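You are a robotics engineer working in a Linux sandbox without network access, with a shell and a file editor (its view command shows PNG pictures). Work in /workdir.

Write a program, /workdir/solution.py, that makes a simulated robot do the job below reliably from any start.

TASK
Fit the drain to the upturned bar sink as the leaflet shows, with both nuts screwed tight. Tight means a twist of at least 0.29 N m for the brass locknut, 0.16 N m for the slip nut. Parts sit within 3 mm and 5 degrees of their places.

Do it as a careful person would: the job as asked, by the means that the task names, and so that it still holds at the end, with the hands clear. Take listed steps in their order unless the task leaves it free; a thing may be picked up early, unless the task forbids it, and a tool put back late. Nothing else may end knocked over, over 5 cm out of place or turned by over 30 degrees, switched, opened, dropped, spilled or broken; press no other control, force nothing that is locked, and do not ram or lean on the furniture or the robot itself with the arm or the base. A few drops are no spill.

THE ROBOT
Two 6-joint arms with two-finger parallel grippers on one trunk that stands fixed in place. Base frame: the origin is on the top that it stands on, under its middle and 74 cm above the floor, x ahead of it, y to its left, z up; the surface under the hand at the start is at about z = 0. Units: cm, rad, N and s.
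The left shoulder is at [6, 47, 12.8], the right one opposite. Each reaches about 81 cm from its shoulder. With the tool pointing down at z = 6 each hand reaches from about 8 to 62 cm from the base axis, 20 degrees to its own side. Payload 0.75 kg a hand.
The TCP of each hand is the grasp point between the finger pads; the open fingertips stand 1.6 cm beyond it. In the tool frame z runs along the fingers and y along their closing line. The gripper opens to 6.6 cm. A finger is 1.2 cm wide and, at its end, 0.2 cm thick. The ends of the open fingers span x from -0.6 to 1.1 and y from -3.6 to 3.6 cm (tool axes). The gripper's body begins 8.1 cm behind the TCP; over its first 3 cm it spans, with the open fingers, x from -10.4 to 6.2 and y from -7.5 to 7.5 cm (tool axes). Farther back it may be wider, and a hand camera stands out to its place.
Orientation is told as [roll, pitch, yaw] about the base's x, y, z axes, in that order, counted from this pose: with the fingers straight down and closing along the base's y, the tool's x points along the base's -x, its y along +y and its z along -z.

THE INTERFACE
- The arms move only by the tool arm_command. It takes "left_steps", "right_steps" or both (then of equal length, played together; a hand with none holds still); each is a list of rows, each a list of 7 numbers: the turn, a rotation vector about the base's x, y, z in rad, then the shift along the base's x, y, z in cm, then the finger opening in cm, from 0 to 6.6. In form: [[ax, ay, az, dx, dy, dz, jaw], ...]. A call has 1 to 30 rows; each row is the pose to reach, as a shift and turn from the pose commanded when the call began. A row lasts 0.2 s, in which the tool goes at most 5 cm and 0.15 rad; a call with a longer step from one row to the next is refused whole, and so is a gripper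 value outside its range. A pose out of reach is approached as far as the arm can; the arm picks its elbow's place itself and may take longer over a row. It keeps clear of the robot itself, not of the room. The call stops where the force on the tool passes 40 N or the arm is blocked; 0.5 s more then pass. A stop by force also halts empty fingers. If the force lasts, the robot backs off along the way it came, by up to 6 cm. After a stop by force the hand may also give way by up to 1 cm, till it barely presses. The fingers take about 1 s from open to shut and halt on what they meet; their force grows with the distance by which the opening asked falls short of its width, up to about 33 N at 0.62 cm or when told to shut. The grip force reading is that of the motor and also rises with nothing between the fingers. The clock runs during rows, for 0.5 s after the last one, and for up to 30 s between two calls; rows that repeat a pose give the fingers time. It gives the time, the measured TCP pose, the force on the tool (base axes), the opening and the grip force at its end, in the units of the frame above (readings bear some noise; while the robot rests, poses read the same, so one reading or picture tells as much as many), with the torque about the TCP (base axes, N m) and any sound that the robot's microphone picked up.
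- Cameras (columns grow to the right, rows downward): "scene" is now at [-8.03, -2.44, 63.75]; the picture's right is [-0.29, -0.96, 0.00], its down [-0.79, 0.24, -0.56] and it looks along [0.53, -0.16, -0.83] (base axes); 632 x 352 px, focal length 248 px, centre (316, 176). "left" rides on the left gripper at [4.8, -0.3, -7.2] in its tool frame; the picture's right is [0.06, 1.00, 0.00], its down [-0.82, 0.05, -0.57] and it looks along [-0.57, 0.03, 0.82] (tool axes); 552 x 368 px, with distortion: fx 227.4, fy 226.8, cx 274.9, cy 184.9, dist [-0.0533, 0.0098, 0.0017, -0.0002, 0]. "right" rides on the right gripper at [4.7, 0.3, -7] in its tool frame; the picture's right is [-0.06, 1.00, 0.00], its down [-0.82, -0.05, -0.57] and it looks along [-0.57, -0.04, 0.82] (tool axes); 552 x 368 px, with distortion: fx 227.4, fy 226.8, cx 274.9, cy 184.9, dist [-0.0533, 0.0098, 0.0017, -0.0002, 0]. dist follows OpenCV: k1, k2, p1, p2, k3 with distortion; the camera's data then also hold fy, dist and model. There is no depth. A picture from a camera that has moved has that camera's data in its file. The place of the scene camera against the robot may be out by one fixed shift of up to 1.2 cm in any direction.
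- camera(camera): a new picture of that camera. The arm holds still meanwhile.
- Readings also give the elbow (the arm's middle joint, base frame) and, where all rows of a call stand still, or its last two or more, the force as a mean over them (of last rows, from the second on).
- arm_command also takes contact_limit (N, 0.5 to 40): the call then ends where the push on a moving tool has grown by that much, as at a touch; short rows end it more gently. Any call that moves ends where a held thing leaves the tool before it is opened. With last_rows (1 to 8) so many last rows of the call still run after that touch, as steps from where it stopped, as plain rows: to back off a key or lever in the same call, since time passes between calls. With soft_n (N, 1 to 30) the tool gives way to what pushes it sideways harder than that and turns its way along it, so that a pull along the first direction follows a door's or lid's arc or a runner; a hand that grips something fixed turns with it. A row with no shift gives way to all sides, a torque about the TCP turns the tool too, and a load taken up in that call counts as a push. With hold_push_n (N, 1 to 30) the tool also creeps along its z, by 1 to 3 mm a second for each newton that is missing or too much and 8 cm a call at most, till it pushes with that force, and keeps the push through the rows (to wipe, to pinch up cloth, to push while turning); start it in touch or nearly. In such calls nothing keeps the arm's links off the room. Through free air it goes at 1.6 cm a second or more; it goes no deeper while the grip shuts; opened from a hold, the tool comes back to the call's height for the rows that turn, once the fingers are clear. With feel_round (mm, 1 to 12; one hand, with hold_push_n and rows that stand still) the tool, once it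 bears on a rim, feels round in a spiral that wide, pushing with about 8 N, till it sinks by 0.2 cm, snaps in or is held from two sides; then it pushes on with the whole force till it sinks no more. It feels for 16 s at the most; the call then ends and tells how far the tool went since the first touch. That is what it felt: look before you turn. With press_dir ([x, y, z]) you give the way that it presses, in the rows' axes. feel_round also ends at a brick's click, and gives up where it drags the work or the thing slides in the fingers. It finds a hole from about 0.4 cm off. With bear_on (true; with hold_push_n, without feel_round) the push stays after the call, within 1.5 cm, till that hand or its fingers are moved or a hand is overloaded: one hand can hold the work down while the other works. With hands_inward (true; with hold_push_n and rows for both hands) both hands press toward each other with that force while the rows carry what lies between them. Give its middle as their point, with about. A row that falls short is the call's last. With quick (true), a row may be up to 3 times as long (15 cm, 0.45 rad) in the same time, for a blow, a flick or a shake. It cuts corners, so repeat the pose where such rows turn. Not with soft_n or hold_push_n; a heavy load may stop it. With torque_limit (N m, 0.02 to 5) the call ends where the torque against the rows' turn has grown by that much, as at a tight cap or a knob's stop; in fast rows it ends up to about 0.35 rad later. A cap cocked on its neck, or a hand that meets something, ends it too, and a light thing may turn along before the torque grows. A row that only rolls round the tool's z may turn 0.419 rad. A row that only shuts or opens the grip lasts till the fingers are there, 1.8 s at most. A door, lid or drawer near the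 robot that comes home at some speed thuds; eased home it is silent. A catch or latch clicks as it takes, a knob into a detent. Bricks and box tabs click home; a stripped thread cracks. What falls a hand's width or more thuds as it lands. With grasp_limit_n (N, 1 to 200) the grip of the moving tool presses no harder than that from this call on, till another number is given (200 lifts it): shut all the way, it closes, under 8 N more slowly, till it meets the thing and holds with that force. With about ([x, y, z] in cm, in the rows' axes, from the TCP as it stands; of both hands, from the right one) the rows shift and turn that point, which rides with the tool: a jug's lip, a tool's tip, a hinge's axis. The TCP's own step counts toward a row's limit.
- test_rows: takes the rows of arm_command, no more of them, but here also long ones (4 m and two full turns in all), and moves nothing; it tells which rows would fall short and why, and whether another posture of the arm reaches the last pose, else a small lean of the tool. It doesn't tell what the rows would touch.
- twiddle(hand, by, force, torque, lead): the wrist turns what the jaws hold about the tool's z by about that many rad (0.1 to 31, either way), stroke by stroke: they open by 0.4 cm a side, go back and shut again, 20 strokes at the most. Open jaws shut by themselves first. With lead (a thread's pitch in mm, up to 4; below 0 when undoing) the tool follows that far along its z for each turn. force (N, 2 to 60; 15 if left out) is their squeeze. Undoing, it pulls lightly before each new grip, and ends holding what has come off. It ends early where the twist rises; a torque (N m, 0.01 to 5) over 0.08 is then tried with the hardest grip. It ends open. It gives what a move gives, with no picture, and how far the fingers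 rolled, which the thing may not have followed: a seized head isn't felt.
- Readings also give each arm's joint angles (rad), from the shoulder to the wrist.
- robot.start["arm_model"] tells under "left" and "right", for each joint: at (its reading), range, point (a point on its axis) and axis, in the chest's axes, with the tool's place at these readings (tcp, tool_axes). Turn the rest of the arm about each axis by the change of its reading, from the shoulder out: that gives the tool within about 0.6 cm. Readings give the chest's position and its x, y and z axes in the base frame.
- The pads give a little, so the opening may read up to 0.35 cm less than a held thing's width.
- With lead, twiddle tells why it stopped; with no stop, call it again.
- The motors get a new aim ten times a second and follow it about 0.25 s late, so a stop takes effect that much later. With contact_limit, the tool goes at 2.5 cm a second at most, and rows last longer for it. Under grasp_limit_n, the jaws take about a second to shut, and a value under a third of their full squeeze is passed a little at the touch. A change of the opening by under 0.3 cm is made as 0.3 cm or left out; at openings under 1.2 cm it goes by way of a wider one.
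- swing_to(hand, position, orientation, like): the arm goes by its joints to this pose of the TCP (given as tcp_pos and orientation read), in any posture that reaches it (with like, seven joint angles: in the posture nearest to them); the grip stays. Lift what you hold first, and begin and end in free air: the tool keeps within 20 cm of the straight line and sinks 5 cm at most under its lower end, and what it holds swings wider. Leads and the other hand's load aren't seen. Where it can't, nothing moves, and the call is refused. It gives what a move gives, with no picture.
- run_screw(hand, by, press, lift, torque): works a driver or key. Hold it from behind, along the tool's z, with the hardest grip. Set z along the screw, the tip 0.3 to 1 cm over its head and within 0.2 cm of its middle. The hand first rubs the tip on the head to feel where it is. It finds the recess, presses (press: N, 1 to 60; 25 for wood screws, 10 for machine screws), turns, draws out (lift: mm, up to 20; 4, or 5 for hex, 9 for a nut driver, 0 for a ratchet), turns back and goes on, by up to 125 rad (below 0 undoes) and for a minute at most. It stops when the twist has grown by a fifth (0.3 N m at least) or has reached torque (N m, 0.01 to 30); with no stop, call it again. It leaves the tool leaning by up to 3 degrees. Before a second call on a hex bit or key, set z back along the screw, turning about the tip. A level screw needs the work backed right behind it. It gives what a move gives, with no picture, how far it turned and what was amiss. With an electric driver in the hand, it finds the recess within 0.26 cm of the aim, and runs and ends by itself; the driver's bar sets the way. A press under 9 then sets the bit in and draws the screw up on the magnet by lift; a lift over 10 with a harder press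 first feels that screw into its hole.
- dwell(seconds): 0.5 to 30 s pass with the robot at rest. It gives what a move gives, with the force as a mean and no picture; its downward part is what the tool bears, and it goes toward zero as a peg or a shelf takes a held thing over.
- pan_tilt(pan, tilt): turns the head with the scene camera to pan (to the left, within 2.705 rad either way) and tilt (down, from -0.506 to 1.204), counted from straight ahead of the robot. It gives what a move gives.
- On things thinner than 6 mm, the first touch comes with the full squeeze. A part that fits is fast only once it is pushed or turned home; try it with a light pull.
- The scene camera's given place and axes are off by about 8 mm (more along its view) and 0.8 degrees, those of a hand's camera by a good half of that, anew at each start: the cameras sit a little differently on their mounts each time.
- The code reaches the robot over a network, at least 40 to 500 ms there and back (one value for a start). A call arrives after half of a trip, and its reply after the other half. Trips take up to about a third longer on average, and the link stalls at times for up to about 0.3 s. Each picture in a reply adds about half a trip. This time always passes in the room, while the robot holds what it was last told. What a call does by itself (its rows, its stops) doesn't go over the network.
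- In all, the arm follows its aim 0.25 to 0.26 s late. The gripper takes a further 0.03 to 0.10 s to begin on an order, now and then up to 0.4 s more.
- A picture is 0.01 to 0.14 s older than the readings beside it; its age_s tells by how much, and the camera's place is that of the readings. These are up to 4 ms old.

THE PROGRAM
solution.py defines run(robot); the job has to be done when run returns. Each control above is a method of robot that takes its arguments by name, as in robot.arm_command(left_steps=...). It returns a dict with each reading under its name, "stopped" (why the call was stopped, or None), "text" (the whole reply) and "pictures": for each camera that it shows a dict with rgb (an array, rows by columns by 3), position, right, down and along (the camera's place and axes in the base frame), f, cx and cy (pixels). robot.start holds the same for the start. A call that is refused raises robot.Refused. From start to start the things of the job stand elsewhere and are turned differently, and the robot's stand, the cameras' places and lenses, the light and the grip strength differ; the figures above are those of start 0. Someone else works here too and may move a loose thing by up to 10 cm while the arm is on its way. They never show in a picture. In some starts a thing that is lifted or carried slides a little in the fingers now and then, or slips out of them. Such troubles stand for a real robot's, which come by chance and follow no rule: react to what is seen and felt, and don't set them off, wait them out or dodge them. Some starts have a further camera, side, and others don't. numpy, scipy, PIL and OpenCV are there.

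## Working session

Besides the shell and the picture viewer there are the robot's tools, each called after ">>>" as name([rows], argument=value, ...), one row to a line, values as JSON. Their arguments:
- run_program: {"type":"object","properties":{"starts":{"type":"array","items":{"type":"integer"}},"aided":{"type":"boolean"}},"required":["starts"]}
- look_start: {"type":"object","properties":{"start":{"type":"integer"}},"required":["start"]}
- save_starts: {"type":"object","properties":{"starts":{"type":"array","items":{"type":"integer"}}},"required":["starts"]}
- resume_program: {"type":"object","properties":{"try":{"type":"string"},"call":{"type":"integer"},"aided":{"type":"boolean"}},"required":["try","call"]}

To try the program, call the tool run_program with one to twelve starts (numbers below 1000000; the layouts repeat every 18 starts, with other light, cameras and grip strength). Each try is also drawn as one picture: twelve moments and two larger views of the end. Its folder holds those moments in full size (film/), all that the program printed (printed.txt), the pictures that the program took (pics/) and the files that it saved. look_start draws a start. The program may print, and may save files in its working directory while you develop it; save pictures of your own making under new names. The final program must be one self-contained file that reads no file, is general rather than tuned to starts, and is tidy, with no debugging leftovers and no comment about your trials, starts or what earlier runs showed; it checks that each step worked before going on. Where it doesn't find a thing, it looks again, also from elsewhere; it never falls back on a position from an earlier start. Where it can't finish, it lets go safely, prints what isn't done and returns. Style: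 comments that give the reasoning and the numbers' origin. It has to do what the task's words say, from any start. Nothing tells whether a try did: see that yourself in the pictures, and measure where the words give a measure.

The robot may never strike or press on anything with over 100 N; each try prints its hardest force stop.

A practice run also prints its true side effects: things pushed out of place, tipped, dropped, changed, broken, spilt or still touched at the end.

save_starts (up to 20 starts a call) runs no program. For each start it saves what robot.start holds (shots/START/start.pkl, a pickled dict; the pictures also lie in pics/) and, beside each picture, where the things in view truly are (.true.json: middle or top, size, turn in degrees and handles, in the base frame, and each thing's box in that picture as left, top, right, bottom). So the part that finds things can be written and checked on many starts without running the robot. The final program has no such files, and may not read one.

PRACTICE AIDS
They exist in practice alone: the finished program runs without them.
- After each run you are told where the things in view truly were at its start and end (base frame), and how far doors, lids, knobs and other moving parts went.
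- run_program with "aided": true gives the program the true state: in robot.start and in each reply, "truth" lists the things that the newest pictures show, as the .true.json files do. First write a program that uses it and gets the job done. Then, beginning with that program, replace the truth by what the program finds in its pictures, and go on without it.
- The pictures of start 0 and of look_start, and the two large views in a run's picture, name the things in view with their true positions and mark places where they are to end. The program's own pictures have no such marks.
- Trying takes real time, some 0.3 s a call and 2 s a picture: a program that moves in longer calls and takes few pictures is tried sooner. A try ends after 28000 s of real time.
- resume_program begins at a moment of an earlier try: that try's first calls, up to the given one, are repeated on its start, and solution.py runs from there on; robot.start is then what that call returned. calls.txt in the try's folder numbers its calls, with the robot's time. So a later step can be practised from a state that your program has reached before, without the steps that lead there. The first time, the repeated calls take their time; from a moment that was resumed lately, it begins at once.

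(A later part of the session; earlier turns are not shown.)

>>> run_program(starts=[10,21], aided=true)

```text
start 10: the program ran to its end; ended at 973 s after 486 calls; force stops 0; side effects: none; picture: runs/015_start10/film.png
truly, at the start (base frame, cm): rubber gasket middle [27.0, 27.5, 1.8], turned -90.0 degrees; friction ring middle [42.0, 27.5, 1.7], turned -90.0 degrees; pressure cup middle [50.9, -22.2, 2.6], turned -128.0 degrees; flanged tailpiece middle [41.9, -45.5, 4.0], turned 65.0 degrees; brass locknut middle [31.4, -31.8, 0.6], turned -157.0 degrees; slip nut middle [39.4, 40.6, 0.8], turned -61.0 degrees
truly, at the end (base frame, cm): rubber gasket middle [32.5, 0.2, 11.4], turned -112.0 degrees; friction ring middle [32.6, -0.1, 11.7], turned 92.0 degrees; pressure cup middle [32.4, 0.0, 14.4], turned -107.0 degrees; flanged tailpiece middle [32.4, 0.0, 24.2], turned 130.0 degrees; brass locknut middle [32.5, 0.0, 17.5], turned -151.0 degrees; slip nut middle [32.5, 0.0, 20.1], turned -76.0 degrees
6.6] [0.09  0.09  0.033] 5.23
  [c447 1436s] turn -1.0 lag -0.014 [-0.03  0.   -0.07] [-2.9  5.8 -3.1] [0.04  0.267 0.438] 6.6
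  [c448 1438s] nut [ 0.023 -0.009 -0.495] 0.005 0.827
  [c450 1448s] turn 1.0 lag 0.009 [-0.07 -0.13  0.12] [-2.3  4.1 -1.6] [0.11  0.139 0.38 ] 5.54
  [c452 1456s] turn -1.0 lag -0.009 [-0.03  0.04 -0.05] [-2.2  6.  -2.6] [-0.06   0.207  0.515] 6.6
  [c453 1457s] nut [ 0.014  0.021 -0.564] 0.008 0.85
  [c455 1470s] turn 1.0 lag 0.011 [-0.18 -0.21  0.13] [-1.8  3.2  0.1] [0.16  0.12  0.179] 5.25
  [c457 1480s] turn -1.0 lag -0.012 [-0.03  0.01 -0.06] [-2.4  5.6 -3.2] [-0.048  0.217  0.395] 6.6
  [c458 1481s] nut [ 0.009  0.013 -0.623] 0.006 0.844
  [c460 1494s] turn 0.947 lag 0.011 [0.   0.08 0.14] [-0.3  3.9 -4.4] [0.102 0.125 0.297] 5.51
  [c462 1505s] turn -1.0 lag -0.012 [-0.03  0.   -0.04] [-2.4  5.9 -1.9] [-0.078  0.177  0.422] 6.6
  [c463 1506s] nut [ 0.005  0.022 -0.685] 0.008 0.846
  [c465 1513s] turn -0.85 lag 0.007 [0.07 0.02 0.13] [ 0.3 -0.9  6.9] [-0.089  0.092  0.48 ] 5.2
  [c466 1518s] turn -0.7 lag 0.011 [0.23 0.12 0.08] [ 0.4 -1.6  6.7] [-0.076  0.118  0.479] 5.2
  [c467 1522s] turn -0.55 lag 0.01 [0.31 0.11 0.12] [ 0.8 -1.3  8.3] [-0.05   0.136  0.477] 5.2
  [c468 1526s] turn -0.4 lag 0.015 [-0.14 -0.1   0.2 ] [-1.6  2.   0. ] [-0.031  0.147  0.457] 5.2
  [c469 1532s] turn -0.25 lag 0.015 [-0.2   0.28  0.33] [ 1.7 -0.9  4.5] [-0.017  0.16   0.456] 5.2
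  [c470 1534s] turn -0.243 lag 0.021 [-0.2   0.23  0.29] [-1.4  2.3  1.5] [-0.018  0.159  0.456] 5.2
  [c471 1538s] turn -0.235 lag 0.023 [0.13 0.15 0.28] [ 0.3 -1.4  6.8] [-0.009  0.158  0.455] 5.2
  [c472 1540s] turn -0.226 lag 0.013 [0.14 0.13 0.31] [-0.3 -1.1  5.9] [-0.011  0.146  0.464] 5.2
  [c473 1543s] turn -0.218 lag 0.02 [0.18 0.05 0.28] [ 0.1 -1.6  7.8] [-0.012  0.155  0.463] 5.2
  [c474 1546s] turn -0.209 lag 0.02 [-0.1  -0.1   0.31] [-2.3  4.   0. ] [-0.014  0.154  0.463] 5.2
  [c475 1549s] turn -0.201 lag 0.021 [0.14 0.12 0.32] [ 0.7 -0.9  7.3] [-0.016  0.152  0.462] 5.2
  [c476 1552s] turn -0.194 lag 0.014 [ 0.23 -0.32  0.32] [-1.   2.5 -0.1] [-0.007  0.161  0.461] 5.2
  [c477 1555s] turn -0.187 lag 0.013 [0.13 0.06 0.34] [ 0.9 -0.4  5.9] [-0.009  0.15   0.462] 5.2
  [c478 1557s] turn -0.18 lag 0.019 [0.17 0.02 0.35] [ 0.3 -1.9  4.8] [-0.01   0.159  0.462] 5.2
  [c480 1562s] turn 0 lag 0.008 [ 0.   -0.04  0.1 ] [ 0.8 -2.4  1.3] [-0.247 -0.115  0.226] 6.58
  [c485 1575s] seat slip nut [0.02  0.036 0.071] 0.007 0.82
  [c485 1575s] CHECKPOINT 7s
ALL DONE

start 21: the program ran to its end; ended at 492 s after 290 calls; force stops 0; side effects: none; picture: runs/015_start21/film.png
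truly, at the start (base frame, cm): rubber gasket middle [27.0, 37.5, 1.8], turned -90.0 degrees; friction ring middle [42.0, 37.5, 1.7], turned -90.0 degrees; pressure cup middle [47.4, -21.0, 2.6], turned -122.0 degrees; sealing washer middle [17.7, -14.8, 0.8], turned -131.0 degrees; flanged tailpiece middle [34.1, -16.8, 4.0], turned 153.0 degrees; brass locknut middle [18.7, -24.9, 0.6], turned -167.0 degrees; slip nut middle [26.7, 54.3, 0.8], turned 70.0 degrees; drain leaflet middle [60.5, 35.9, 13.3], turned -86.0 degrees
truly, at the end (base frame, cm): rubber gasket middle [32.5, 10.0, 11.4], turned -149.0 degrees; friction ring middle [32.6, 10.1, 11.7], turned 34.0 degrees; pressure cup middle [32.5, 10.0, 14.4], turned -117.0 degrees; sealing washer middle [17.7, -14.8, 0.8], turned -131.0 degrees; flanged tailpiece middle [34.1, -16.8, 4.0], turned 153.0 degrees; brass locknut middle [32.5, 10.0, 17.5], turned 126.0 degrees; slip nut middle [26.7, 54.3, 0.8], turned 70.0 degrees; drain leaflet middle [60.5, 35.9, 13.3], turned -86.0 degrees
arm was blocked (upper arm on something outside); the commanded pose is now the measured one)
  [c281 715s] plan sealing washer [ 16.954 -14.811   0.008] right 1.197 0.6 2.094
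  [c283 720s] aim right [  4.02   -2.685 -17.143  -9.7     9.747  17.44 ] [  8.745   8.729 -12.479   0.573   3.98    4.61 ] [0. 0. 0. 0. 0. 0.]
  [c284 722s] STOPPED arm_command stopped in row 7 (right hand): the arm was blocked (upper arm on something outside); the commanded pose is now the measured one t: 480.4 | left_tcp_pos: [25.93, 44.63, 32.82] | left_orientation: [-0.023, -0.136, -0.012] | left_contact_force: [-0.5, 0.0, 0.2] | left_wrist_torque: [-0.01, 0.0, -0.03] | left_opening: 6.6 | left_grasp_force: 0.0 | left_joint angles: [0.108, -0.548, 0.0, 1.74, 0.01, 1.812, 0.098] | left_elbow: [-4.5, 48.09, 41.5
Going at it again: the right arm was stopped on its way (stopped in row 7 (right hand): the arm was blocked (upper arm on something outside); the commanded pose is now the measured one).
  [c284 722s] MISHAP the right arm was stopped on its way (stopped in row 7 (right hand): the arm was blocked (upper arm on something outside); the commanded pose is now the measured one)
  [c284 723s] plan sealing washer [ 16.954 -14.811   0.008] right 1.199 0.6 0.349
  [c286 727s] aim right [-13.91  -13.272  -9.4     1.629   0.208  -3.771] [  6.258   8.709 -12.504   2.188   4.408   6.36 ] [0. 0. 0. 0. 0. 0.]
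  [c287 729s] STOPPED arm_command stopped in row 3 (right hand): the arm was blocked (upper arm on something outside); the commanded pose is now the measured one t: 485.7 | left_tcp_pos: [25.93, 44.63, 32.82] | left_orientation: [-0.023, -0.136, -0.012] | left_contact_force: [-0.7, -0.6, 0.5] | left_wrist_torque: [0.0, 0.0, 0.03] | left_opening: 6.6 | left_grasp_force: 0.1 | left_joint angles: [0.108, -0.548, 0.0, 1.74, 0.01, 1.812, 0.098] | left_elbow: [-4.5, 48.09, 41.5] | 
Going at it again: the right arm was stopped on its way (stopped in row 3 (right hand): the arm was blocked (upper arm on something outside); the commanded pose is now the measured one).
  [c287 729s] MISHAP the right arm was stopped on its way (stopped in row 3 (right hand): the arm was blocked (upper arm on something outside); the commanded pose is now the measured one)
  [c287 729s] TROUBLE the sealing washer would not go to its place
  [c287 729s] CHECKPOINT trouble
  [c289 734s] aim right [  4.991  -1.554  -9.993  10.898   1.306 -25.184] [  8.391   7.289 -10.779   0.254   2.844   8.916] [0. 0. 0. 0. 0. 0.]
```

```bash
cd /workdir; grep -v -E "turn |down " runs/015_start10/printed.txt | cut -c1-200
```

```text
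  [c3 6s] aim left [-6.452 -0.016  6.1    3.037 -3.227 -6.619] [  5.481   8.45  -10.894   1.761   4.14    6.988] [0. 0. 0. 0. 0. 0.]
  [c6 10s] aim right [-0.97   1.212  3.987  0.586 -1.245 -0.733] [  5.507   6.301 -11.093   1.311   4.648   7.794] [0. 0. 0. 0. 0. 0.]
  [c40 80s] gather strainer [0.14, 0.17, 0.19, 0.32, 0.33, 0.43]
  [c40 81s] gather rubber gasket [0.11, 0.19, 0.34, 0.37, 0.37, 0.63, 0.69]
  [c40 83s] gather friction ring [0.07, 0.37, 0.65, 0.82, 0.9]
  [c40 87s] gather pressure cup [0.3, 0.36, 0.57, 0.59]
  [c40 89s] gather locknut [0.31, 0.38, 0.45]
  [c40 90s] gather sealing washer [0.64, 0.31, 0.31]
  [c40 93s] gather tailpiece [0.72, 0.74, 0.81]
  [c40 96s] gather slip nut [0.21, 0.47, 0.75, 0.75]
  [c48 129s] study right 4
  [c57 150s] study left 4
  [c57 150s] strainer [32.213  0.03  19.987] 14
  [c57 150s] rubber gasket [26.688 27.519  1.584] 10
  [c57 150s] friction ring [41.688 27.567  1.611] 10
  [c57 150s] pressure cup [ 50.719 -22.119  -0.002] 12
  [c57 150s] locknut [ 31.164 -31.733  -0.01 ] 8
  [c57 150s] sealing washer [ 14.373 -23.739   0.007] 5
  [c57 150s] tailpiece [ 41.706 -45.41    0.006] 6
  [c57 150s] slip nut [39.082 40.709  0.005] 6
  [c57 150s] CHECKPOINT 0
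  [c57 152s] plan rubber gasket [26.688 27.519  1.584] left 1.257 0.1 -0.0
  [c68 174s] grip rubber gasket [ 0.055  0.004 -0.045] 1.14 11.0
      truth c69 rubber gasket [26.3, 27.9, 5.7] 0
  [c70 179s] held [ 0.112  0.004 -0.119 -0.018 -0.005] 0.909
      truth c71 rubber gasket [32.7, 0.0, 21.5] 1
  [c72 193s] held [ 0.023 -0.007  0.005  0.001  0.001] 0.863
  [c72 193s] axis [32.169  0.075 19.988] [32.193  0.049 19.977] True
      truth c74 rubber gasket [32.4, 0.1, 20.7] 1
  [c74 199s] over [-0.068 -0.005 -0.082]
  [c75 201s] held [ 0.001  0.001  0.001 -0.001 -0.   ] 0.861
      truth c77 rubber gasket [32.4, 0.0, 19.1] 1
      truth c79 rubber gasket [32.5, 0.0, 17.7] 1
      truth c80 rubber gasket [32.5, 0.1, 16.5] 1
  [c81 216s] held [ 0.003 -0.003  0.     0.001 -0.001] 0.896
  [c81 216s] let go? [ 0.024  0.074 -0.238] 0.008
      truth c82 rubber gasket [32.5, 0.2, 11.4] 0
  [c85 225s] seat rubber gasket [ 0.061  0.111 -0.045] 0.013 0.869
  [c85 225s] CHECKPOINT 1
  [c85 228s] plan friction ring [41.672 27.564  1.614] left 1.499 0.0 -3.142
  [c90 246s] grip friction ring [ 0.028  0.087 -0.087] 1.14 12.3
      truth c91 friction ring [41.7, 27.7, 5.5] 0
  [c92 252s] held [ 0.006 -0.005 -0.377 -0.002  0.008] 0.874
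      truth c93 friction ring [31.5, 3.9, 24.7] 0
      truth c94 friction ring [32.8, -0.1, 21.6] 1
  [c95 275s] held [-0.008 -0.006  0.01   0.     0.003] 0.851
  [c95 275s] axis [32.189  0.03  20.011] [32.208  0.022 19.988] True
      truth c97 friction ring [32.3, 0.0, 20.6] 0
  [c103 298s] over [ 0.013 -0.109  0.156]
  [c104 300s] held [ 0.004  0.004 -0.004  0.     0.001] 0.862
      truth c105 friction ring [32.5, 0.0, 19.8] 0
      truth c106 friction ring [32.4, 0.1, 19.0] 0
      truth c109 friction ring [32.6, 0.0, 17.5] 1
      truth c110 friction ring [32.6, 0.0, 16.2] 1
  [c112 319s] held [ 0.014 -0.012 -0.008  0.002 -0.009] 0.829
  [c112 319s] let go? [-0.086  0.077 -0.145] 0.008
      truth c113 friction ring [32.6, -0.1, 11.7] 0
  [c116 331s] seat friction ring [ 0.061 -0.126  0.04 ] 0.015 0.917
  [c116 331s] CHECKPOINT 2
  [c116 331s] plan pressure cup [ 50.692 -22.128  -0.003] right 0.352 0.3 0.698
  [c132 359s] grip pressure cup [ 0.011 -0.004  0.093] 5.54 18.1
      truth c133 pressure cup [49.8, -22.9, 6.2] 1
  [c134 364s] held [ 0.008  0.006  0.117  0.004 -0.003] 0.93
      truth c135 pressure cup [25.6, 3.6, 24.9] 0
  [c136 376s] held [ 0.001  0.001  0.009  0.001 -0.   ] 0.91
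  [c136 376s] axis [32.184  0.05  20.014] [32.197  0.033 19.988] True
      truth c137 pressure cup [32.7, 0.1, 24.0] 0
  [c139 387s] over [ 0.016 -0.033  0.095]
  [c140 389s] held [-0.003 -0.004  0.008 -0.002 -0.001] 0.913
      truth c141 pressure cup [32.3, 0.0, 22.5] 0
      truth c145 pressure cup [32.4, 0.0, 21.4] 0
      truth c148 pressure cup [32.4, 0.0, 20.1] 0
      truth c149 pressure cup [32.4, 0.0, 19.2] 0
      truth c151 pressure cup [32.5, 0.0, 17.9] 0
      truth c152 pressure cup [32.5, -0.1, 16.9] 0
      truth c154 pressure cup [32.4, -0.1, 15.6] 0
      truth c155 pressure cup [32.4, 0.0, 14.7] 0
  [c156 427s] held [-0.001 -0.002 -0.018  0.    -0.002] 0.83
  [c156 427s] let go? [0.033 0.043 0.087] 0.01
  [c160 437s] seat pressure cup [ 0.02   0.026 -0.023] 0.008 0.904
  [c160 437s] CHECKPOINT 3
  [c160 437s] plan locknut [ 31.146 -31.726  -0.014] right 0.15 0.2 0.524
  [c168 454s] grip locknut [ 0.042 -0.009 -0.009] 5.8 19.1
      truth c169 brass locknut [30.2, -32.4, 4.5] 0
  [c170 460s] held [-0.063 -0.012 -0.052  0.001 -0.006] 0.806
      truth c171 brass locknut [37.2, -2.8, 23.4] 1
  [c172 474s] held [ 0.005  0.008  0.013 -0.003 -0.003] 0.884
  [c172 474s] axis [32.359 -0.09  19.922] [32.216  0.03  19.99 ] True
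      truth c173 brass locknut [32.8, -0.3, 22.5] 0
      truth c174 brass locknut [32.7, -0.2, 21.0] 0
  [c177 487s] over [ 0.042 -0.022 -0.092]
  [c178 489s] held [-0.001  0.001  0.    -0.001 -0.001] 0.866
      truth c180 brass locknut [32.5, 0.0, 19.9] 0
      truth c183 brass locknut [32.5, -0.1, 18.5] 0
  [c187 508s] held [-0.171 -0.01   0.046 -0.008 -0.012] 0.81
  [c187 508s] let go? [-0.091  0.163 -0.174] 0.006
  [c191 518s] seat locknut [ 0.04   0.052 -0.03 ] 0.003 0.902
  [c191 518s] CHECKPOINT 4
  [c191 518s] screw right 0.05 0.321
  [c194 525s] in [-0.029 -0.027 -0.079]
  [c195 527s] in [-0.064  0.002  0.095]
  [c199 531s] in [-0.076 -0.125  0.028]
  [c201 535s] nut [-0.021  0.1   -2.306] 0.015 0.811
  [c206 551s] nut [-0.     0.098 -2.326] 0.012 0.768
  [c211 567s] nut [ 0.017  0.108 -2.363] 0.007 0.797
  [c216 587s] nut [ 0.012  0.079 -2.39 ] 0.002 0.785
  [c221 604s] nut [ 0.002  0.086 -2.459] 0.001 0.786
  [c226 619s] nut [ 0.015  0.096 -2.52 ] 0.006 0.792
  [c231 638s] nut [ 0.01   0.079 -2.568] 0.006 0.863
  [c236 652s] nut [ 0.041  0.085 -2.597] 0.003 0.782
  [c241 670s] nut [ 0.019  0.087 -2.651] 0.004 0.84
  [c246 687s] nut [ 0.034  0.071 -2.651] 0.008 0.823
  [c251 703s] nut [ 0.026  0.105 -2.755] 0.004 0.836
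  [c256 727s] nut [ 0.036  0.106 -2.778] 0.002 0.767
      truth c258 brass locknut [32.5, 0.0, 17.7] 0
  [c261 755s] nut [ 0.05   0.078 -2.807] 0.013 0.785
  [c266 782s] nut [ 0.04   0.081 -2.864] 0.003 0.804
  [c271 806s] nut [ 0.017  0.097 -2.886] 0.015 0.821
  [c276 827s] nut [ 0.044  0.069 -2.933] 0.005 0.739
  [c294 913s] nut [ 0.024  0.069 -2.981] 0.003 0.823
  [c311 977s] seat locknut [ 0.024  0.028 -0.044] 0.005 0.825
  [c311 977s] CHECKPOINT 4s
  [c311 978s] plan sealing washer [ 14.362 -23.758   0.011] right 0.172 0.2 1.222
  [c320 1003s] grip sealing washer [-0.04  -0.082  0.027] 3.93 6.9
      truth c321 sealing washer [14.1, -24.6, 5.2] 1
  [c322 1009s] held [-0.358 -0.    -0.146 -0.011 -0.015] 0.987
      truth c323 sealing washer [36.1, -2.0, 23.8] 0
  [c324 1022s] held [-0.    -0.     0.006  0.002  0.001] 0.932
  [c324 1022s] axis [32.246  0.009 20.065] [32.214  0.032 20.001] True
      truth c325 sealing washer [32.5, 0.1, 21.9] 1
  [c329 1036s] over [-0.01   0.03  -0.105]
  [c330 1038s] held [ 0.038  0.003 -0.051  0.003  0.011] 0.937
      truth c331 sealing washer [32.6, 0.0, 20.7] 0
  [c334 1048s] held [ 0.002 -0.    -0.001 -0.003 -0.   ] 0.905
  [c334 1048s] let go? [ 0.032 -0.031  0.247] 0.007
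  [c338 1060s] seat sealing washer [-0.023  0.066 -0.07 ] 0.003 0.898
  [c338 1060s] CHECKPOINT 5
  [c338 1060s] plan tailpiece [ 41.708 -45.429   0.006] right 0.329 0.3 -0.0
  [c352 1099s] grip tailpiece [ 0.07  -0.068  0.041] 3.72 12.4
      truth c353 flanged tailpiece [38.9, -45.6, 12.0] 1
  [c354 1106s] held [ 0.086 -0.003  0.046  0.003 -0.   ] 0.8
      truth c355 flanged tailpiece [36.3, -2.2, 27.8] 1
  [c356 1120s] held [-0.021  0.009  0.03  -0.001  0.005] 0.752
  [c356 1120s] axis [32.21   0.103 19.267] [32.185  0.098 19.259] True
      truth c357 flanged tailpiece [32.7, 0.1, 26.4] 0
      truth c358 flanged tailpiece [32.6, -0.1, 25.6] 0
  [c361 1135s] over [-0.029  0.004  0.046]
  [c362 1136s] held [ 0.009 -0.005 -0.007 -0.001 -0.   ] 0.816
      truth c363 flanged tailpiece [32.5, 0.0, 24.8] 0
  [c365 1146s] held [ 0.     0.002 -0.003  0.001 -0.001] 0.745
  [c365 1146s] let go? [0.049 0.045 0.007] 0.003
  [c369 1162s] seat tailpiece [-0.005  0.035  0.109] 0.005 0.8
  [c369 1162s] CHECKPOINT 6
  [c369 1162s] plan slip nut [39.097 40.672 -0.002] left 0.828 0.4 -0.698
  [c382 1194s] grip slip nut [ 0.025 -0.036 -0.064] 5.15 12.7
      truth c383 slip nut [37.5, 41.8, 5.1] 1
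  [c384 1200s] held [ 0.048 -0.01  -0.103  0.003  0.001] 0.846
      truth c385 slip nut [28.1, -2.1, 31.6] 0
  [c386 1215s] held [ 0.003  0.001  0.006 -0.     0.   ] 0.862
  [c386 1215s] axis [32.215  0.097 20.312] [32.22   0.105 20.289] True
      truth c387 slip nut [32.5, -0.1, 31.0] 0
      truth c388 slip nut [32.5, 0.0, 29.6] 0
  [c388 1223s] over [ 0.039 -0.057 -0.042]
  [c389 1225s] held [-0.002 -0.     0.003 -0.002  0.   ] 0.818
      truth c390 slip nut [32.5, 0.1, 28.8] 0
      truth c391 slip nut [32.4, 0.0, 28.0] 0
      truth c393 slip nut [32.4, 0.1, 26.5] 0
      truth c394 slip nut [32.5, 0.1, 25.6] 0
      truth c396 slip nut [32.5, 0.1, 24.2] 0
      truth c397 slip nut [32.5, 0.1, 23.2] 0
      truth c398 slip nut [32.5, 0.0, 22.4] 0
      truth c400 slip nut [32.5, 0.0, 21.2] 0
  [c402 1267s] held [ 0.004 -0.003  0.02  -0.001  0.012] 0.817
  [c402 1267s] let go? [ 0.027 -0.04  -0.132] 0.008
  [c406 1277s] seat slip nut [ 0.016 -0.004  0.01 ] 0.0 0.842
  [c406 1277s] CHECKPOINT 7
  [c406 1277s] screw left 0.15 0.346
  [c412 1295s] in [-0.048  0.019 -0.197]
  [c414 1300s] in [0.054 0.012 0.035]
  [c416 1304s] in [ 0.009 -0.055 -0.027]
  [c418 1309s] nut [ 0.005 -0.01  -0.072] 0.005 0.886
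  [c423 1333s] nut [ 0.021 -0.004 -0.144] 0.006 0.871
  [c428 1355s] nut [ 0.009 -0.002 -0.197] 0.006 0.812
  [c433 1378s] nut [ 0.007 -0.002 -0.264] 0.005 0.885
  [c438 1400s] nut [ 0.02   0.003 -0.374] 0.007 0.826
      truth c440 slip nut [32.5, 0.0, 20.4] 0
  [c443 1420s] nut [ 0.019  0.001 -0.438] 0.011 0.873
  [c448 1438s] nut [ 0.023 -0.009 -0.495] 0.005 0.827
  [c453 1457s] nut [ 0.014  0.021 -0.564] 0.008 0.85
  [c458 1481s] nut [ 0.009  0.013 -0.623] 0.006 0.844
  [c463 1506s] nut [ 0.005  0.022 -0.685] 0.008 0.846
  [c485 1575s] seat slip nut [0.02  0.036 0.071] 0.007 0.82
  [c485 1575s] CHECKPOINT 7s
ALL DONE
```

```bash
cd /workdir; grep -v -E "down " runs/015_start21/printed.txt | cut -c1-220 | head -190
```

```text
  [c3 5s] aim left [-1.501 -0.839  2.344  1.473  0.688 -1.065] [ -1.863   6.552 -10.336   6.111   4.458  -2.041] [0. 0. 0. 0. 0. 0.]
  [c6 9s] aim right [ 0.996  2.18   0.087 -1.006  0.359  2.22 ] [ 7.783  4.191 -9.373  0.064  1.655  5.214] [0. 0. 0. 0. 0. 0.]
  [c38 65s] STOPPED arm_command stopped in row 8 (right hand): the arm was blocked (upper arm on something outside); the commanded pose is now the measured one t: 59.2 | left_tcp_pos: [25.01, 44.86, 32.97] | left_orienta
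  [c40 74s] gather strainer [0.1, 0.12, 0.13, 0.29, 0.29, 0.29]
  [c40 76s] gather rubber gasket [0.39, 0.63]
  [c40 77s] gather friction ring [0.54, 0.76, 0.78]
  [c40 82s] gather pressure cup [0.36, 0.36, 0.43, 0.61, 0.61]
  [c40 83s] gather locknut [0.13, 0.2, 0.24, 0.32]
  [c40 85s] gather sealing washer [0.08, 0.29, 0.37, 0.39, 0.42]
  [c40 88s] gather tailpiece [0.48, 0.75, 0.49]
  [c40 91s] gather slip nut [0.56, 0.72]
  [c42 112s] aim right [ 50.404  -0.597 -19.911 -27.651  14.045  22.742] [  6.976   8.872 -12.371   2.804   5.254   5.609] [0. 0. 0. 0. 0. 0.]
  [c50 128s] study right 4
  [c59 148s] study left 4
  [c59 148s] strainer [31.647 10.063 19.955] 15
  [c59 148s] rubber gasket [26.123 37.59   1.596] 7
  [c59 148s] friction ring [41.112 37.649  1.613] 10
  [c59 148s] pressure cup [ 46.675 -20.862  -0.013] 12
  [c59 148s] locknut [ 18.055 -24.756  -0.005] 6
  [c59 148s] sealing washer [ 16.985 -14.771   0.006] 8
  [c59 148s] tailpiece [ 33.345 -16.73    0.011] 10
  [c59 148s] slip nut [25.855 54.517 -0.007] 5
  [c59 148s] CHECKPOINT 0
  [c59 152s] plan rubber gasket [26.123 37.59   1.596] left 1.104 0.0 -0.0
  [c67 173s] grip rubber gasket [-0.017  0.029  0.003] 1.12 12.5
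      truth c68 rubber gasket [26.6, 37.7, 5.8] 1
  [c69 178s] held [ 0.228  0.014 -0.186 -0.02  -0.006] 0.867
      truth c70 rubber gasket [32.7, 9.9, 22.2] 1
  [c71 193s] held [-0.003 -0.     0.002  0.     0.   ] 0.857
  [c71 193s] axis [31.644 10.085 19.988] [31.644 10.069 19.97 ] True
      truth c73 rubber gasket [32.4, 9.9, 20.7] 1
  [c79 213s] over [ 0.126 -0.068  0.168]
  [c80 214s] held [-0.002  0.     0.003  0.001  0.   ] 0.867
      truth c81 rubber gasket [32.6, 10.0, 19.9] 1
      truth c84 rubber gasket [32.5, 10.0, 18.4] 1
      truth c85 rubber gasket [32.5, 10.0, 17.4] 1
  [c87 228s] held [-0.003 -0.004 -0.003  0.002 -0.001] 0.883
  [c87 228s] let go? [-0.004 -0.022 -0.092] 0.006
      truth c88 rubber gasket [32.5, 10.0, 11.4] 0
  [c91 236s] seat rubber gasket [ 0.101 -0.027 -0.046] 0.003 0.786
  [c91 236s] CHECKPOINT 1
  [c91 238s] plan friction ring [41.099 37.661  1.616] left 1.422 0.0 -3.142
  [c98 255s] grip friction ring [ 0.053 -0.033  0.01 ] 1.15 9.2
      truth c99 friction ring [42.0, 37.7, 5.3] 1
  [c100 260s] held [ 0.103  0.006 -0.211 -0.023  0.008] 0.826
      truth c101 friction ring [32.6, 10.0, 23.6] 1
      truth c102 friction ring [32.7, 9.9, 22.3] 1
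  [c103 277s] held [ 0.003 -0.007 -0.002  0.002 -0.   ] 0.826
  [c103 277s] axis [31.667 10.081 20.029] [31.649 10.052 19.98 ] True
      truth c105 friction ring [32.5, 10.1, 20.8] 0
  [c111 296s] over [0.114 0.065 0.148]
  [c112 297s] held [-0.003  0.001  0.002  0.001  0.001] 0.804
      truth c113 friction ring [32.6, 10.0, 19.9] 0
      truth c114 friction ring [32.6, 10.0, 19.0] 0
      truth c119 friction ring [32.6, 10.1, 17.5] 0
      truth c120 friction ring [32.4, 10.0, 16.7] 0
  [c121 315s] held [ 0.011 -0.006 -0.003  0.001 -0.006] 0.788
  [c121 315s] let go? [-0.105 -0.052 -0.028] 0.008
      truth c122 friction ring [32.6, 10.1, 11.7] 0
  [c125 327s] seat friction ring [0.034 0.091 0.024] 0.02 0.949
  [c125 328s] CHECKPOINT 2
  [c125 328s] plan pressure cup [ 46.671 -20.886  -0.014] right 1.532 0.7 1.047
  [c137 352s] grip pressure cup [-0.072  0.023  0.023] 5.62 20.7
      truth c138 pressure cup [45.8, -23.7, 6.4] 0
  [c139 357s] held [ 0.009  0.013 -0.021 -0.002 -0.002] 0.955
      truth c140 pressure cup [25.5, 13.1, 25.1] 0
  [c141 369s] held [ 0.017  0.002  0.002 -0.     0.002] 0.923
  [c141 369s] axis [31.627 10.068 19.992] [31.648 10.044 19.987] True
      truth c142 pressure cup [32.3, 9.9, 24.4] 0
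      truth c143 pressure cup [32.4, 10.2, 23.1] 0
  [c144 377s] over [-0.058 -0.031  0.019]
  [c145 380s] held [0.004 0.001 0.003 0.    0.002] 0.908
      truth c146 pressure cup [32.5, 9.9, 22.3] 0
      truth c148 pressure cup [32.5, 10.0, 20.7] 0
      truth c150 pressure cup [32.5, 9.9, 19.3] 0
      truth c153 pressure cup [32.3, 10.0, 17.5] 0
      truth c155 pressure cup [32.4, 10.0, 16.7] 0
      truth c157 pressure cup [32.5, 10.0, 15.7] 0
      truth c159 pressure cup [32.5, 10.0, 14.6] 0
  [c160 411s] held [-0.007 -0.002 -0.006 -0.001 -0.002] 0.901
  [c160 411s] let go? [ 0.002  0.026 -0.018] 0.002
  [c164 421s] seat pressure cup [ 0.046  0.046 -0.   ] 0.013 0.934
  [c164 421s] CHECKPOINT 3
  [c164 422s] plan locknut [ 18.053 -24.785  -0.008] right 1.218 0.6 1.92
  [c173 442s] grip locknut [ 0.029 -0.01  -0.005] 6.0 21.1
      truth c174 brass locknut [19.2, -27.6, 4.2] 1
  [c175 446s] held [ 0.016  0.018 -0.028  0.002 -0.004] 0.996
      truth c176 brass locknut [27.8, 12.1, 21.9] 1
  [c177 458s] held [ 0.033  0.001 -0.012  0.001  0.003] 0.968
  [c177 458s] axis [31.696 10.084 20.028] [31.662 10.041 19.99 ] True
      truth c178 brass locknut [32.3, 10.2, 21.9] 1
  [c179 464s] over [0.008 0.02  0.125]
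  [c180 466s] held [-0.003  0.003  0.005 -0.    -0.   ] 0.968
      truth c181 brass locknut [32.5, 10.0, 20.6] 0
      truth c183 brass locknut [32.5, 9.9, 19.7] 1
      truth c185 brass locknut [32.5, 10.0, 18.3] 0
  [c186 476s] held [0.006 0.003 0.005 0.004 0.005] 0.922
  [c186 476s] let go? [-0.008 -0.009 -0.212] 0.003
  [c190 484s] seat locknut [ 0.015  0.027 -0.032] 0.011 0.899
  [c190 484s] CHECKPOINT 4
  [c190 484s] screw left 0.0 1.043
  [c197 501s] in [ 0.1   -0.025  0.072]
  [c200 505s] in [ 0.036 -0.056  0.084]
  [c202 508s] in [ 0.017  0.048 -0.029]
  [c203 510s] turn -1.5 lag -0.021 [-0.01 -0.05 -0.02] [ 0.6 -1.4 -0.1] [-0.013 -0.192  0.019] 6.6
  [c204 511s] nut [ 0.003  0.05  -2.257] 0.01 0.789
  [c206 517s] turn 1.5 lag 0.004 [0.03 0.03 0.12] [-0.3 -1.1  1.3] [ 0.056  0.028 -0.079] 5.75
  [c208 522s] turn -1.5 lag -0.022 [-0.06  0.01 -0.01] [ 0.2  0.5 -1. ] [-0.074 -0.092  0.011] 6.6
  [c209 523s] nut [-0.01   0.029 -2.348] 0.01 0.743
  [c211 528s] turn 1.5 lag 0.007 [0.05 0.01 0.07] [0.2 1.  0.5] [ 0.037  0.048 -0.023] 5.83
  [c213 533s] turn -1.5 lag -0.018 [ 0.02  0.04 -0.01] [ 2.4 -2.3  1. ] [-0.015 -0.172  0.015] 6.6
  [c214 535s] nut [-0.008  0.037 -2.425] 0.012 0.77
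  [c216 540s] turn 1.5 lag 0.006 [ 0.   -0.01  0.07] [0.4 0.  0.2] [ 0.046  0.079 -0.066] 5.92
  [c218 545s] turn -1.5 lag -0.022 [ 0.02  0.01 -0.03] [ 1.9 -2.6  1.6] [ 0.036 -0.212 -0.01 ] 6.6
  [c219 546s] nut [ 0.028  0.053 -2.532] 0.014 0.757
  [c221 551s] turn 1.5 lag 0.004 [-0.04 -0.07  0.14] [ 1.4 -2.5 -0.4] [ 0.067  0.019 -0.061] 6.05
  [c223 554s] turn -1.5 lag -0.017 [-0.02 -0.03 -0.04] [ 1.2 -0.3  0. ] [-0.093 -0.15   0.052] 6.6
  [c224 556s] nut [ 0.016  0.04  -2.61 ] 0.014 0.802
  [c226 561s] turn 1.5 lag 0.004 [0.04 0.01 0.06] [-0.2 -0.4 -0.6] [0.077 0.049 0.017] 6.05
  [c228 565s] turn -1.5 lag -0.022 [ 0.05  0.01 -0.03] [ 1.5 -3.6  1.4] [-0.015 -0.251  0.103] 6.6
  [c231 575s] turn 1.5 lag 0.004 [0.18 0.21 0.07] [ 2.2 -2.3  3.2] [0.145 0.029 0.005] 5.83
  [c233 580s] turn -1.5 lag -0.021 [-0.04 -0.02  0.03] [ 0.4 -0.9  0.1] [ 0.035 -0.081  0.112] 6.6
  [c234 581s] nut [ 0.006  0.022 -2.782] 0.005 0.821
  [c236 591s] turn 1.5 lag 0.01 [0.   0.08 0.08] [ 0.  -1.6  0.6] [0.048 0.03  0.057] 5.83
  [c238 595s] turn -1.5 lag -0.022 [0.04 0.   0.01] [-0.5 -0.5 -1.2] [-0.103 -0.15   0.182] 6.6
  [c239 596s] nut [-0.001  0.024 -2.851] 0.009 0.796
  [c241 606s] turn 1.5 lag 0.006 [0.13 0.06 0.09] [ 1.5 -0.7 -0.3] [0.135 0.079 0.056] 5.8
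  [c243 611s] turn -1.5 lag -0.022 [ 0.04  0.02 -0.03] [ 0.6 -0.2 -0.6] [-0.064 -0.07   0.164] 6.6
  [c244 612s] nut [ 0.019  0.021 -2.939] 0.008 0.82
  [c246 618s] turn -1.35 lag -0.003 [0.37 0.1  0.07] [ 0.7 -2.6  4. ] [-0.026 -0.08   0.154] 5.83
  [c247 622s] turn -1.2 lag -0.007 [ 0.   -0.02  0.08] [ 0.  -1.1 -0.3] [-0.045 -0.07   0.143] 5.83
  [c248 625s] turn -1.05 lag -0.0 [-0.11 -0.01  0.11] [-0.9  0.5 -0.6] [-0.055 -0.06   0.146] 5.83
  [c249 629s] turn -0.9 lag -0.002 [-0.31 -0.06  0.09] [-1.5  2.5  0.4] [-0.055 -0.05   0.136] 5.83
  [c250 633s] turn -0.75 lag -0.001 [ 0.3  -0.01  0.09] [ 0.3 -0.6  0.3] [-0.065 -0.05   0.137] 5.83
  [c251 637s] turn -0.6 lag -0.003 [-0.27  0.02  0.07] [-1.4  1.1 -0.1] [-0.075 -0.04   0.129] 5.83
  [c252 641s] turn -0.45 lag -0.006 [ 0.22 -0.17  0.11] [-1.5  0.6 -0.5] [-0.075 -0.03   0.13 ] 5.83
      truth c253 brass locknut [32.5, 10.0, 17.5] 0
  [c253 645s] turn -0.3 lag -0.005 [ 0.08 -0.1   0.09] [-1.6  0.8  0.4] [-0.075 -0.02   0.121] 5.83
  [c254 648s] turn -0.15 lag -0.007 [ 0.04 -0.13  0.12] [-2.1  1.   0.1] [-0.075 -0.03   0.13 ] 5.83
  [c255 651s] turn -0.0 lag -0.008 [ 0.04 -0.22  0.12] [-2.2  0.3 -0.4] [-0.075 -0.02   0.119] 5.83
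  [c256 654s] turn 0.15 lag -0.004 [-0.01  0.2   0.09] [-0.5 -0.4  1.6] [-0.075 -0.01   0.123] 5.83
  [c257 658s] turn 0.3 lag 0.017 [-0.06 -0.02  0.54] [-0.3 -1.2  0.6] [-0.055 -0.06   0.118] 5.88
  [c258 661s] turn 0.306 lag 0.014 [-0.06  0.    0.46] [-2.6  1.5  0.7] [-0.055 -0.04   0.118] 5.88
  [c259 664s] turn 0.316 lag 0.008 [-0.12  0.08  0.47] [-1.5  0.1  0.3] [-0.074  0.001  0.123] 5.88
  [c260 666s] turn 0.325 lag 0.014 [0.01 0.   0.57] [-2.3  1.4 -0.1] [-0.074  0.01   0.123] 5.88
  [c262 670s] turn 0 lag -0.024 [ 0.03  0.   -0.03] [ 1.4 -1.4  0.8] [ 0.085 -0.09   0.185] 6.6
  [c267 680s] seat locknut [-0.019  0.02  -0.003] 0.03 0.765
  [c267 680s] CHECKPOINT 4s
  [c267 680s] plan sealing washer [ 16.954 -14.811   0.008] right 1.187 0.6 1.92
  [c269 686s] STOPPED arm_command stopped in row 8 (right hand): the arm was blocked (upper arm on something outside); the commanded pose is now the measured one t: 452.1 | left_tcp_pos: [25.94, 44.62, 32.84] | left_orie
Going at it again: the right arm was stopped on its way (stopped in row 8 (right hand): the arm was blocked (upper arm on something outside); the commanded pose is now the measured one).
  [c269 686s] MISHAP the right arm was stopped on its way (stopped in row 8 (right hand): the arm was blocked (upper arm on something outside); the commanded pose is now the measured one)
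  [c269 686s] plan sealing washer [ 16.954 -14.811   0.008] right 1.187 0.6 1.92
  [c271 691s] aim right [  1.723  -3.624 -11.928  -8.751  -2.684   7.632] [  4.831   6.227 -11.766   0.04    2.523   1.49 ] [ 3.791 -1.184 -3.962 -2.293  2.032  3.402]
  [c272 694s] STOPPED arm_command stopped in row 5 (right hand): the arm was blocked (upper arm on something outside); the commanded pose is now the measured one t: 457.8 | left_tcp_pos: [25.93, 44.63, 32.84] | left_orie
Going at it again: the right arm was stopped on its way (stopped in row 5 (right hand): the arm was blocked (upper arm on something outside); the commanded pose is now the measured one).
  [c272 694s] MISHAP the right arm was stopped on its way (stopped in row 5 (right hand): the arm was blocked (upper arm on something outside); the commanded pose is now the measured one)
  [c272 694s] plan sealing washer [ 16.954 -14.811   0.008] right 1.189 0.6 0.524
  [c274 699s] aim right [  1.549   0.077 -16.669   0.092   4.842   4.455] [  7.802   7.021 -10.819   0.98    1.556   7.629] [0. 0. 0. 0. 0. 0.]
  [c275 700s] STOPPED arm_command stopped in row 3 (right hand): the arm was blocked (upper arm on something outside); the commanded pose is now the measured one t: 463.1 | left_tcp_pos: [25.93, 44.63, 32.83] | left_orie
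Going at it again: the right arm was stopped on its way (stopped in row 3 (right hand): the arm was blocked (upper arm on something outside); the commanded pose is now the measured one).
  [c275 700s] MISHAP the right arm was stopped on its way (stopped in row 3 (right hand): the arm was blocked (upper arm on something outside); the commanded pose is now the measured one)
  [c275 700s] plan sealing washer [ 16.954 -14.811   0.008] right 1.189 0.6 0.524
  [c277 705s] aim right [  4.     -0.154 -16.372   5.022   0.744  -7.583] [  5.33    5.631 -10.324   2.467   3.065   5.148] [0. 0. 0. 0. 0. 0.]
  [c278 707s] STOPPED arm_command stopped in row 3 (right hand): the arm was blocked (upper arm on something outside); the commanded pose is now the measured one t: 468.4 | left_tcp_pos: [25.93, 44.63, 32.83] | left_orie
Going at it again: the right arm was stopped on its way (stopped in row 3 (right hand): the arm was blocked (upper arm on something outside); the commanded pose is now the measured one).
  [c278 707s] MISHAP the right arm was stopped on its way (stopped in row 3 (right hand): the arm was blocked (upper arm on something outside); the commanded pose is now the measured one)
  [c278 707s] plan sealing washer [ 16.954 -14.811   0.008] right 1.197 0.6 2.094
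  [c280 712s] aim right [  2.15   -0.215 -12.949   5.85   -1.911 -11.946] [ 10.251   7.478 -12.336  -1.768   3.757   9.386] [0. 0. 0. 0. 0. 0.]
  [c281 715s] STOPPED arm_command stopped in row 5 (right hand): the arm was blocked (upper arm on something outside); the commanded pose is now the measured one t: 474.3 | left_tcp_pos: [25.93, 44.63, 32.83] | left_orie
Going at it again: the right arm was stopped on its way (stopped in row 5 (right hand): the arm was blocked (upper arm on something outside); the commanded pose is now the measured one).
  [c281 715s] MISHAP the right arm was stopped on its way (stopped in row 5 (right hand): the arm was blocked (upper arm on something outside); the commanded pose is now the measured one)
  [c281 715s] plan sealing washer [ 16.954 -14.811   0.008] right 1.197 0.6 2.094
  [c283 720s] aim right [  4.02   -2.685 -17.143  -9.7     9.747  17.44 ] [  8.745   8.729 -12.479   0.573   3.98    4.61 ] [0. 0. 0. 0. 0. 0.]
  [c284 722s] STOPPED arm_command stopped in row 7 (right hand): the arm was blocked (upper arm on something outside); the commanded pose is now the measured one t: 480.4 | left_tcp_pos: [25.93, 44.63, 32.82] | left_orie
Going at it again: the right arm was stopped on its way (stopped in row 7 (right hand): the arm was blocked (upper arm on something outside); the commanded pose is now the measured one).
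  [c284 722s] MISHAP the right arm was stopped on its way (stopped in row 7 (right hand): the arm was blocked (upper arm on something outside); the commanded pose is now the measured one)
  [c284 723s] plan sealing washer [ 16.954 -14.811   0.008] right 1.199 0.6 0.349
  [c286 727s] aim right [-13.91  -13.272  -9.4     1.629   0.208  -3.771] [  6.258   8.709 -12.504   2.188   4.408   6.36 ] [0. 0. 0. 0. 0. 0.]
  [c287 729s] STOPPED arm_command stopped in row 3 (right hand): the arm was blocked (upper arm on something outside); the commanded pose is now the measured one t: 485.7 | left_tcp_pos: [25.93, 44.63, 32.82] | left_orie
Going at it again: the right arm was stopped on its way (stopped in row 3 (right hand): the arm was blocked (upper arm on something outside); the commanded pose is now the measured one).
  [c287 729s] MISHAP the right arm was stopped on its way (stopped in row 3 (right hand): the arm was blocked (upper arm on something outside); the commanded pose is now the measured one)
  [c287 729s] TROUBLE the sealing washer would not go to its place
  [c287 729s] CHECKPOINT trouble
  [c289 734s] aim right [  4.991  -1.554  -9.993  10.898   1.306 -25.184] [  8.391   7.289 -10.779   0.254   2.844   8.916] [0. 0. 0. 0. 0. 0.]
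```

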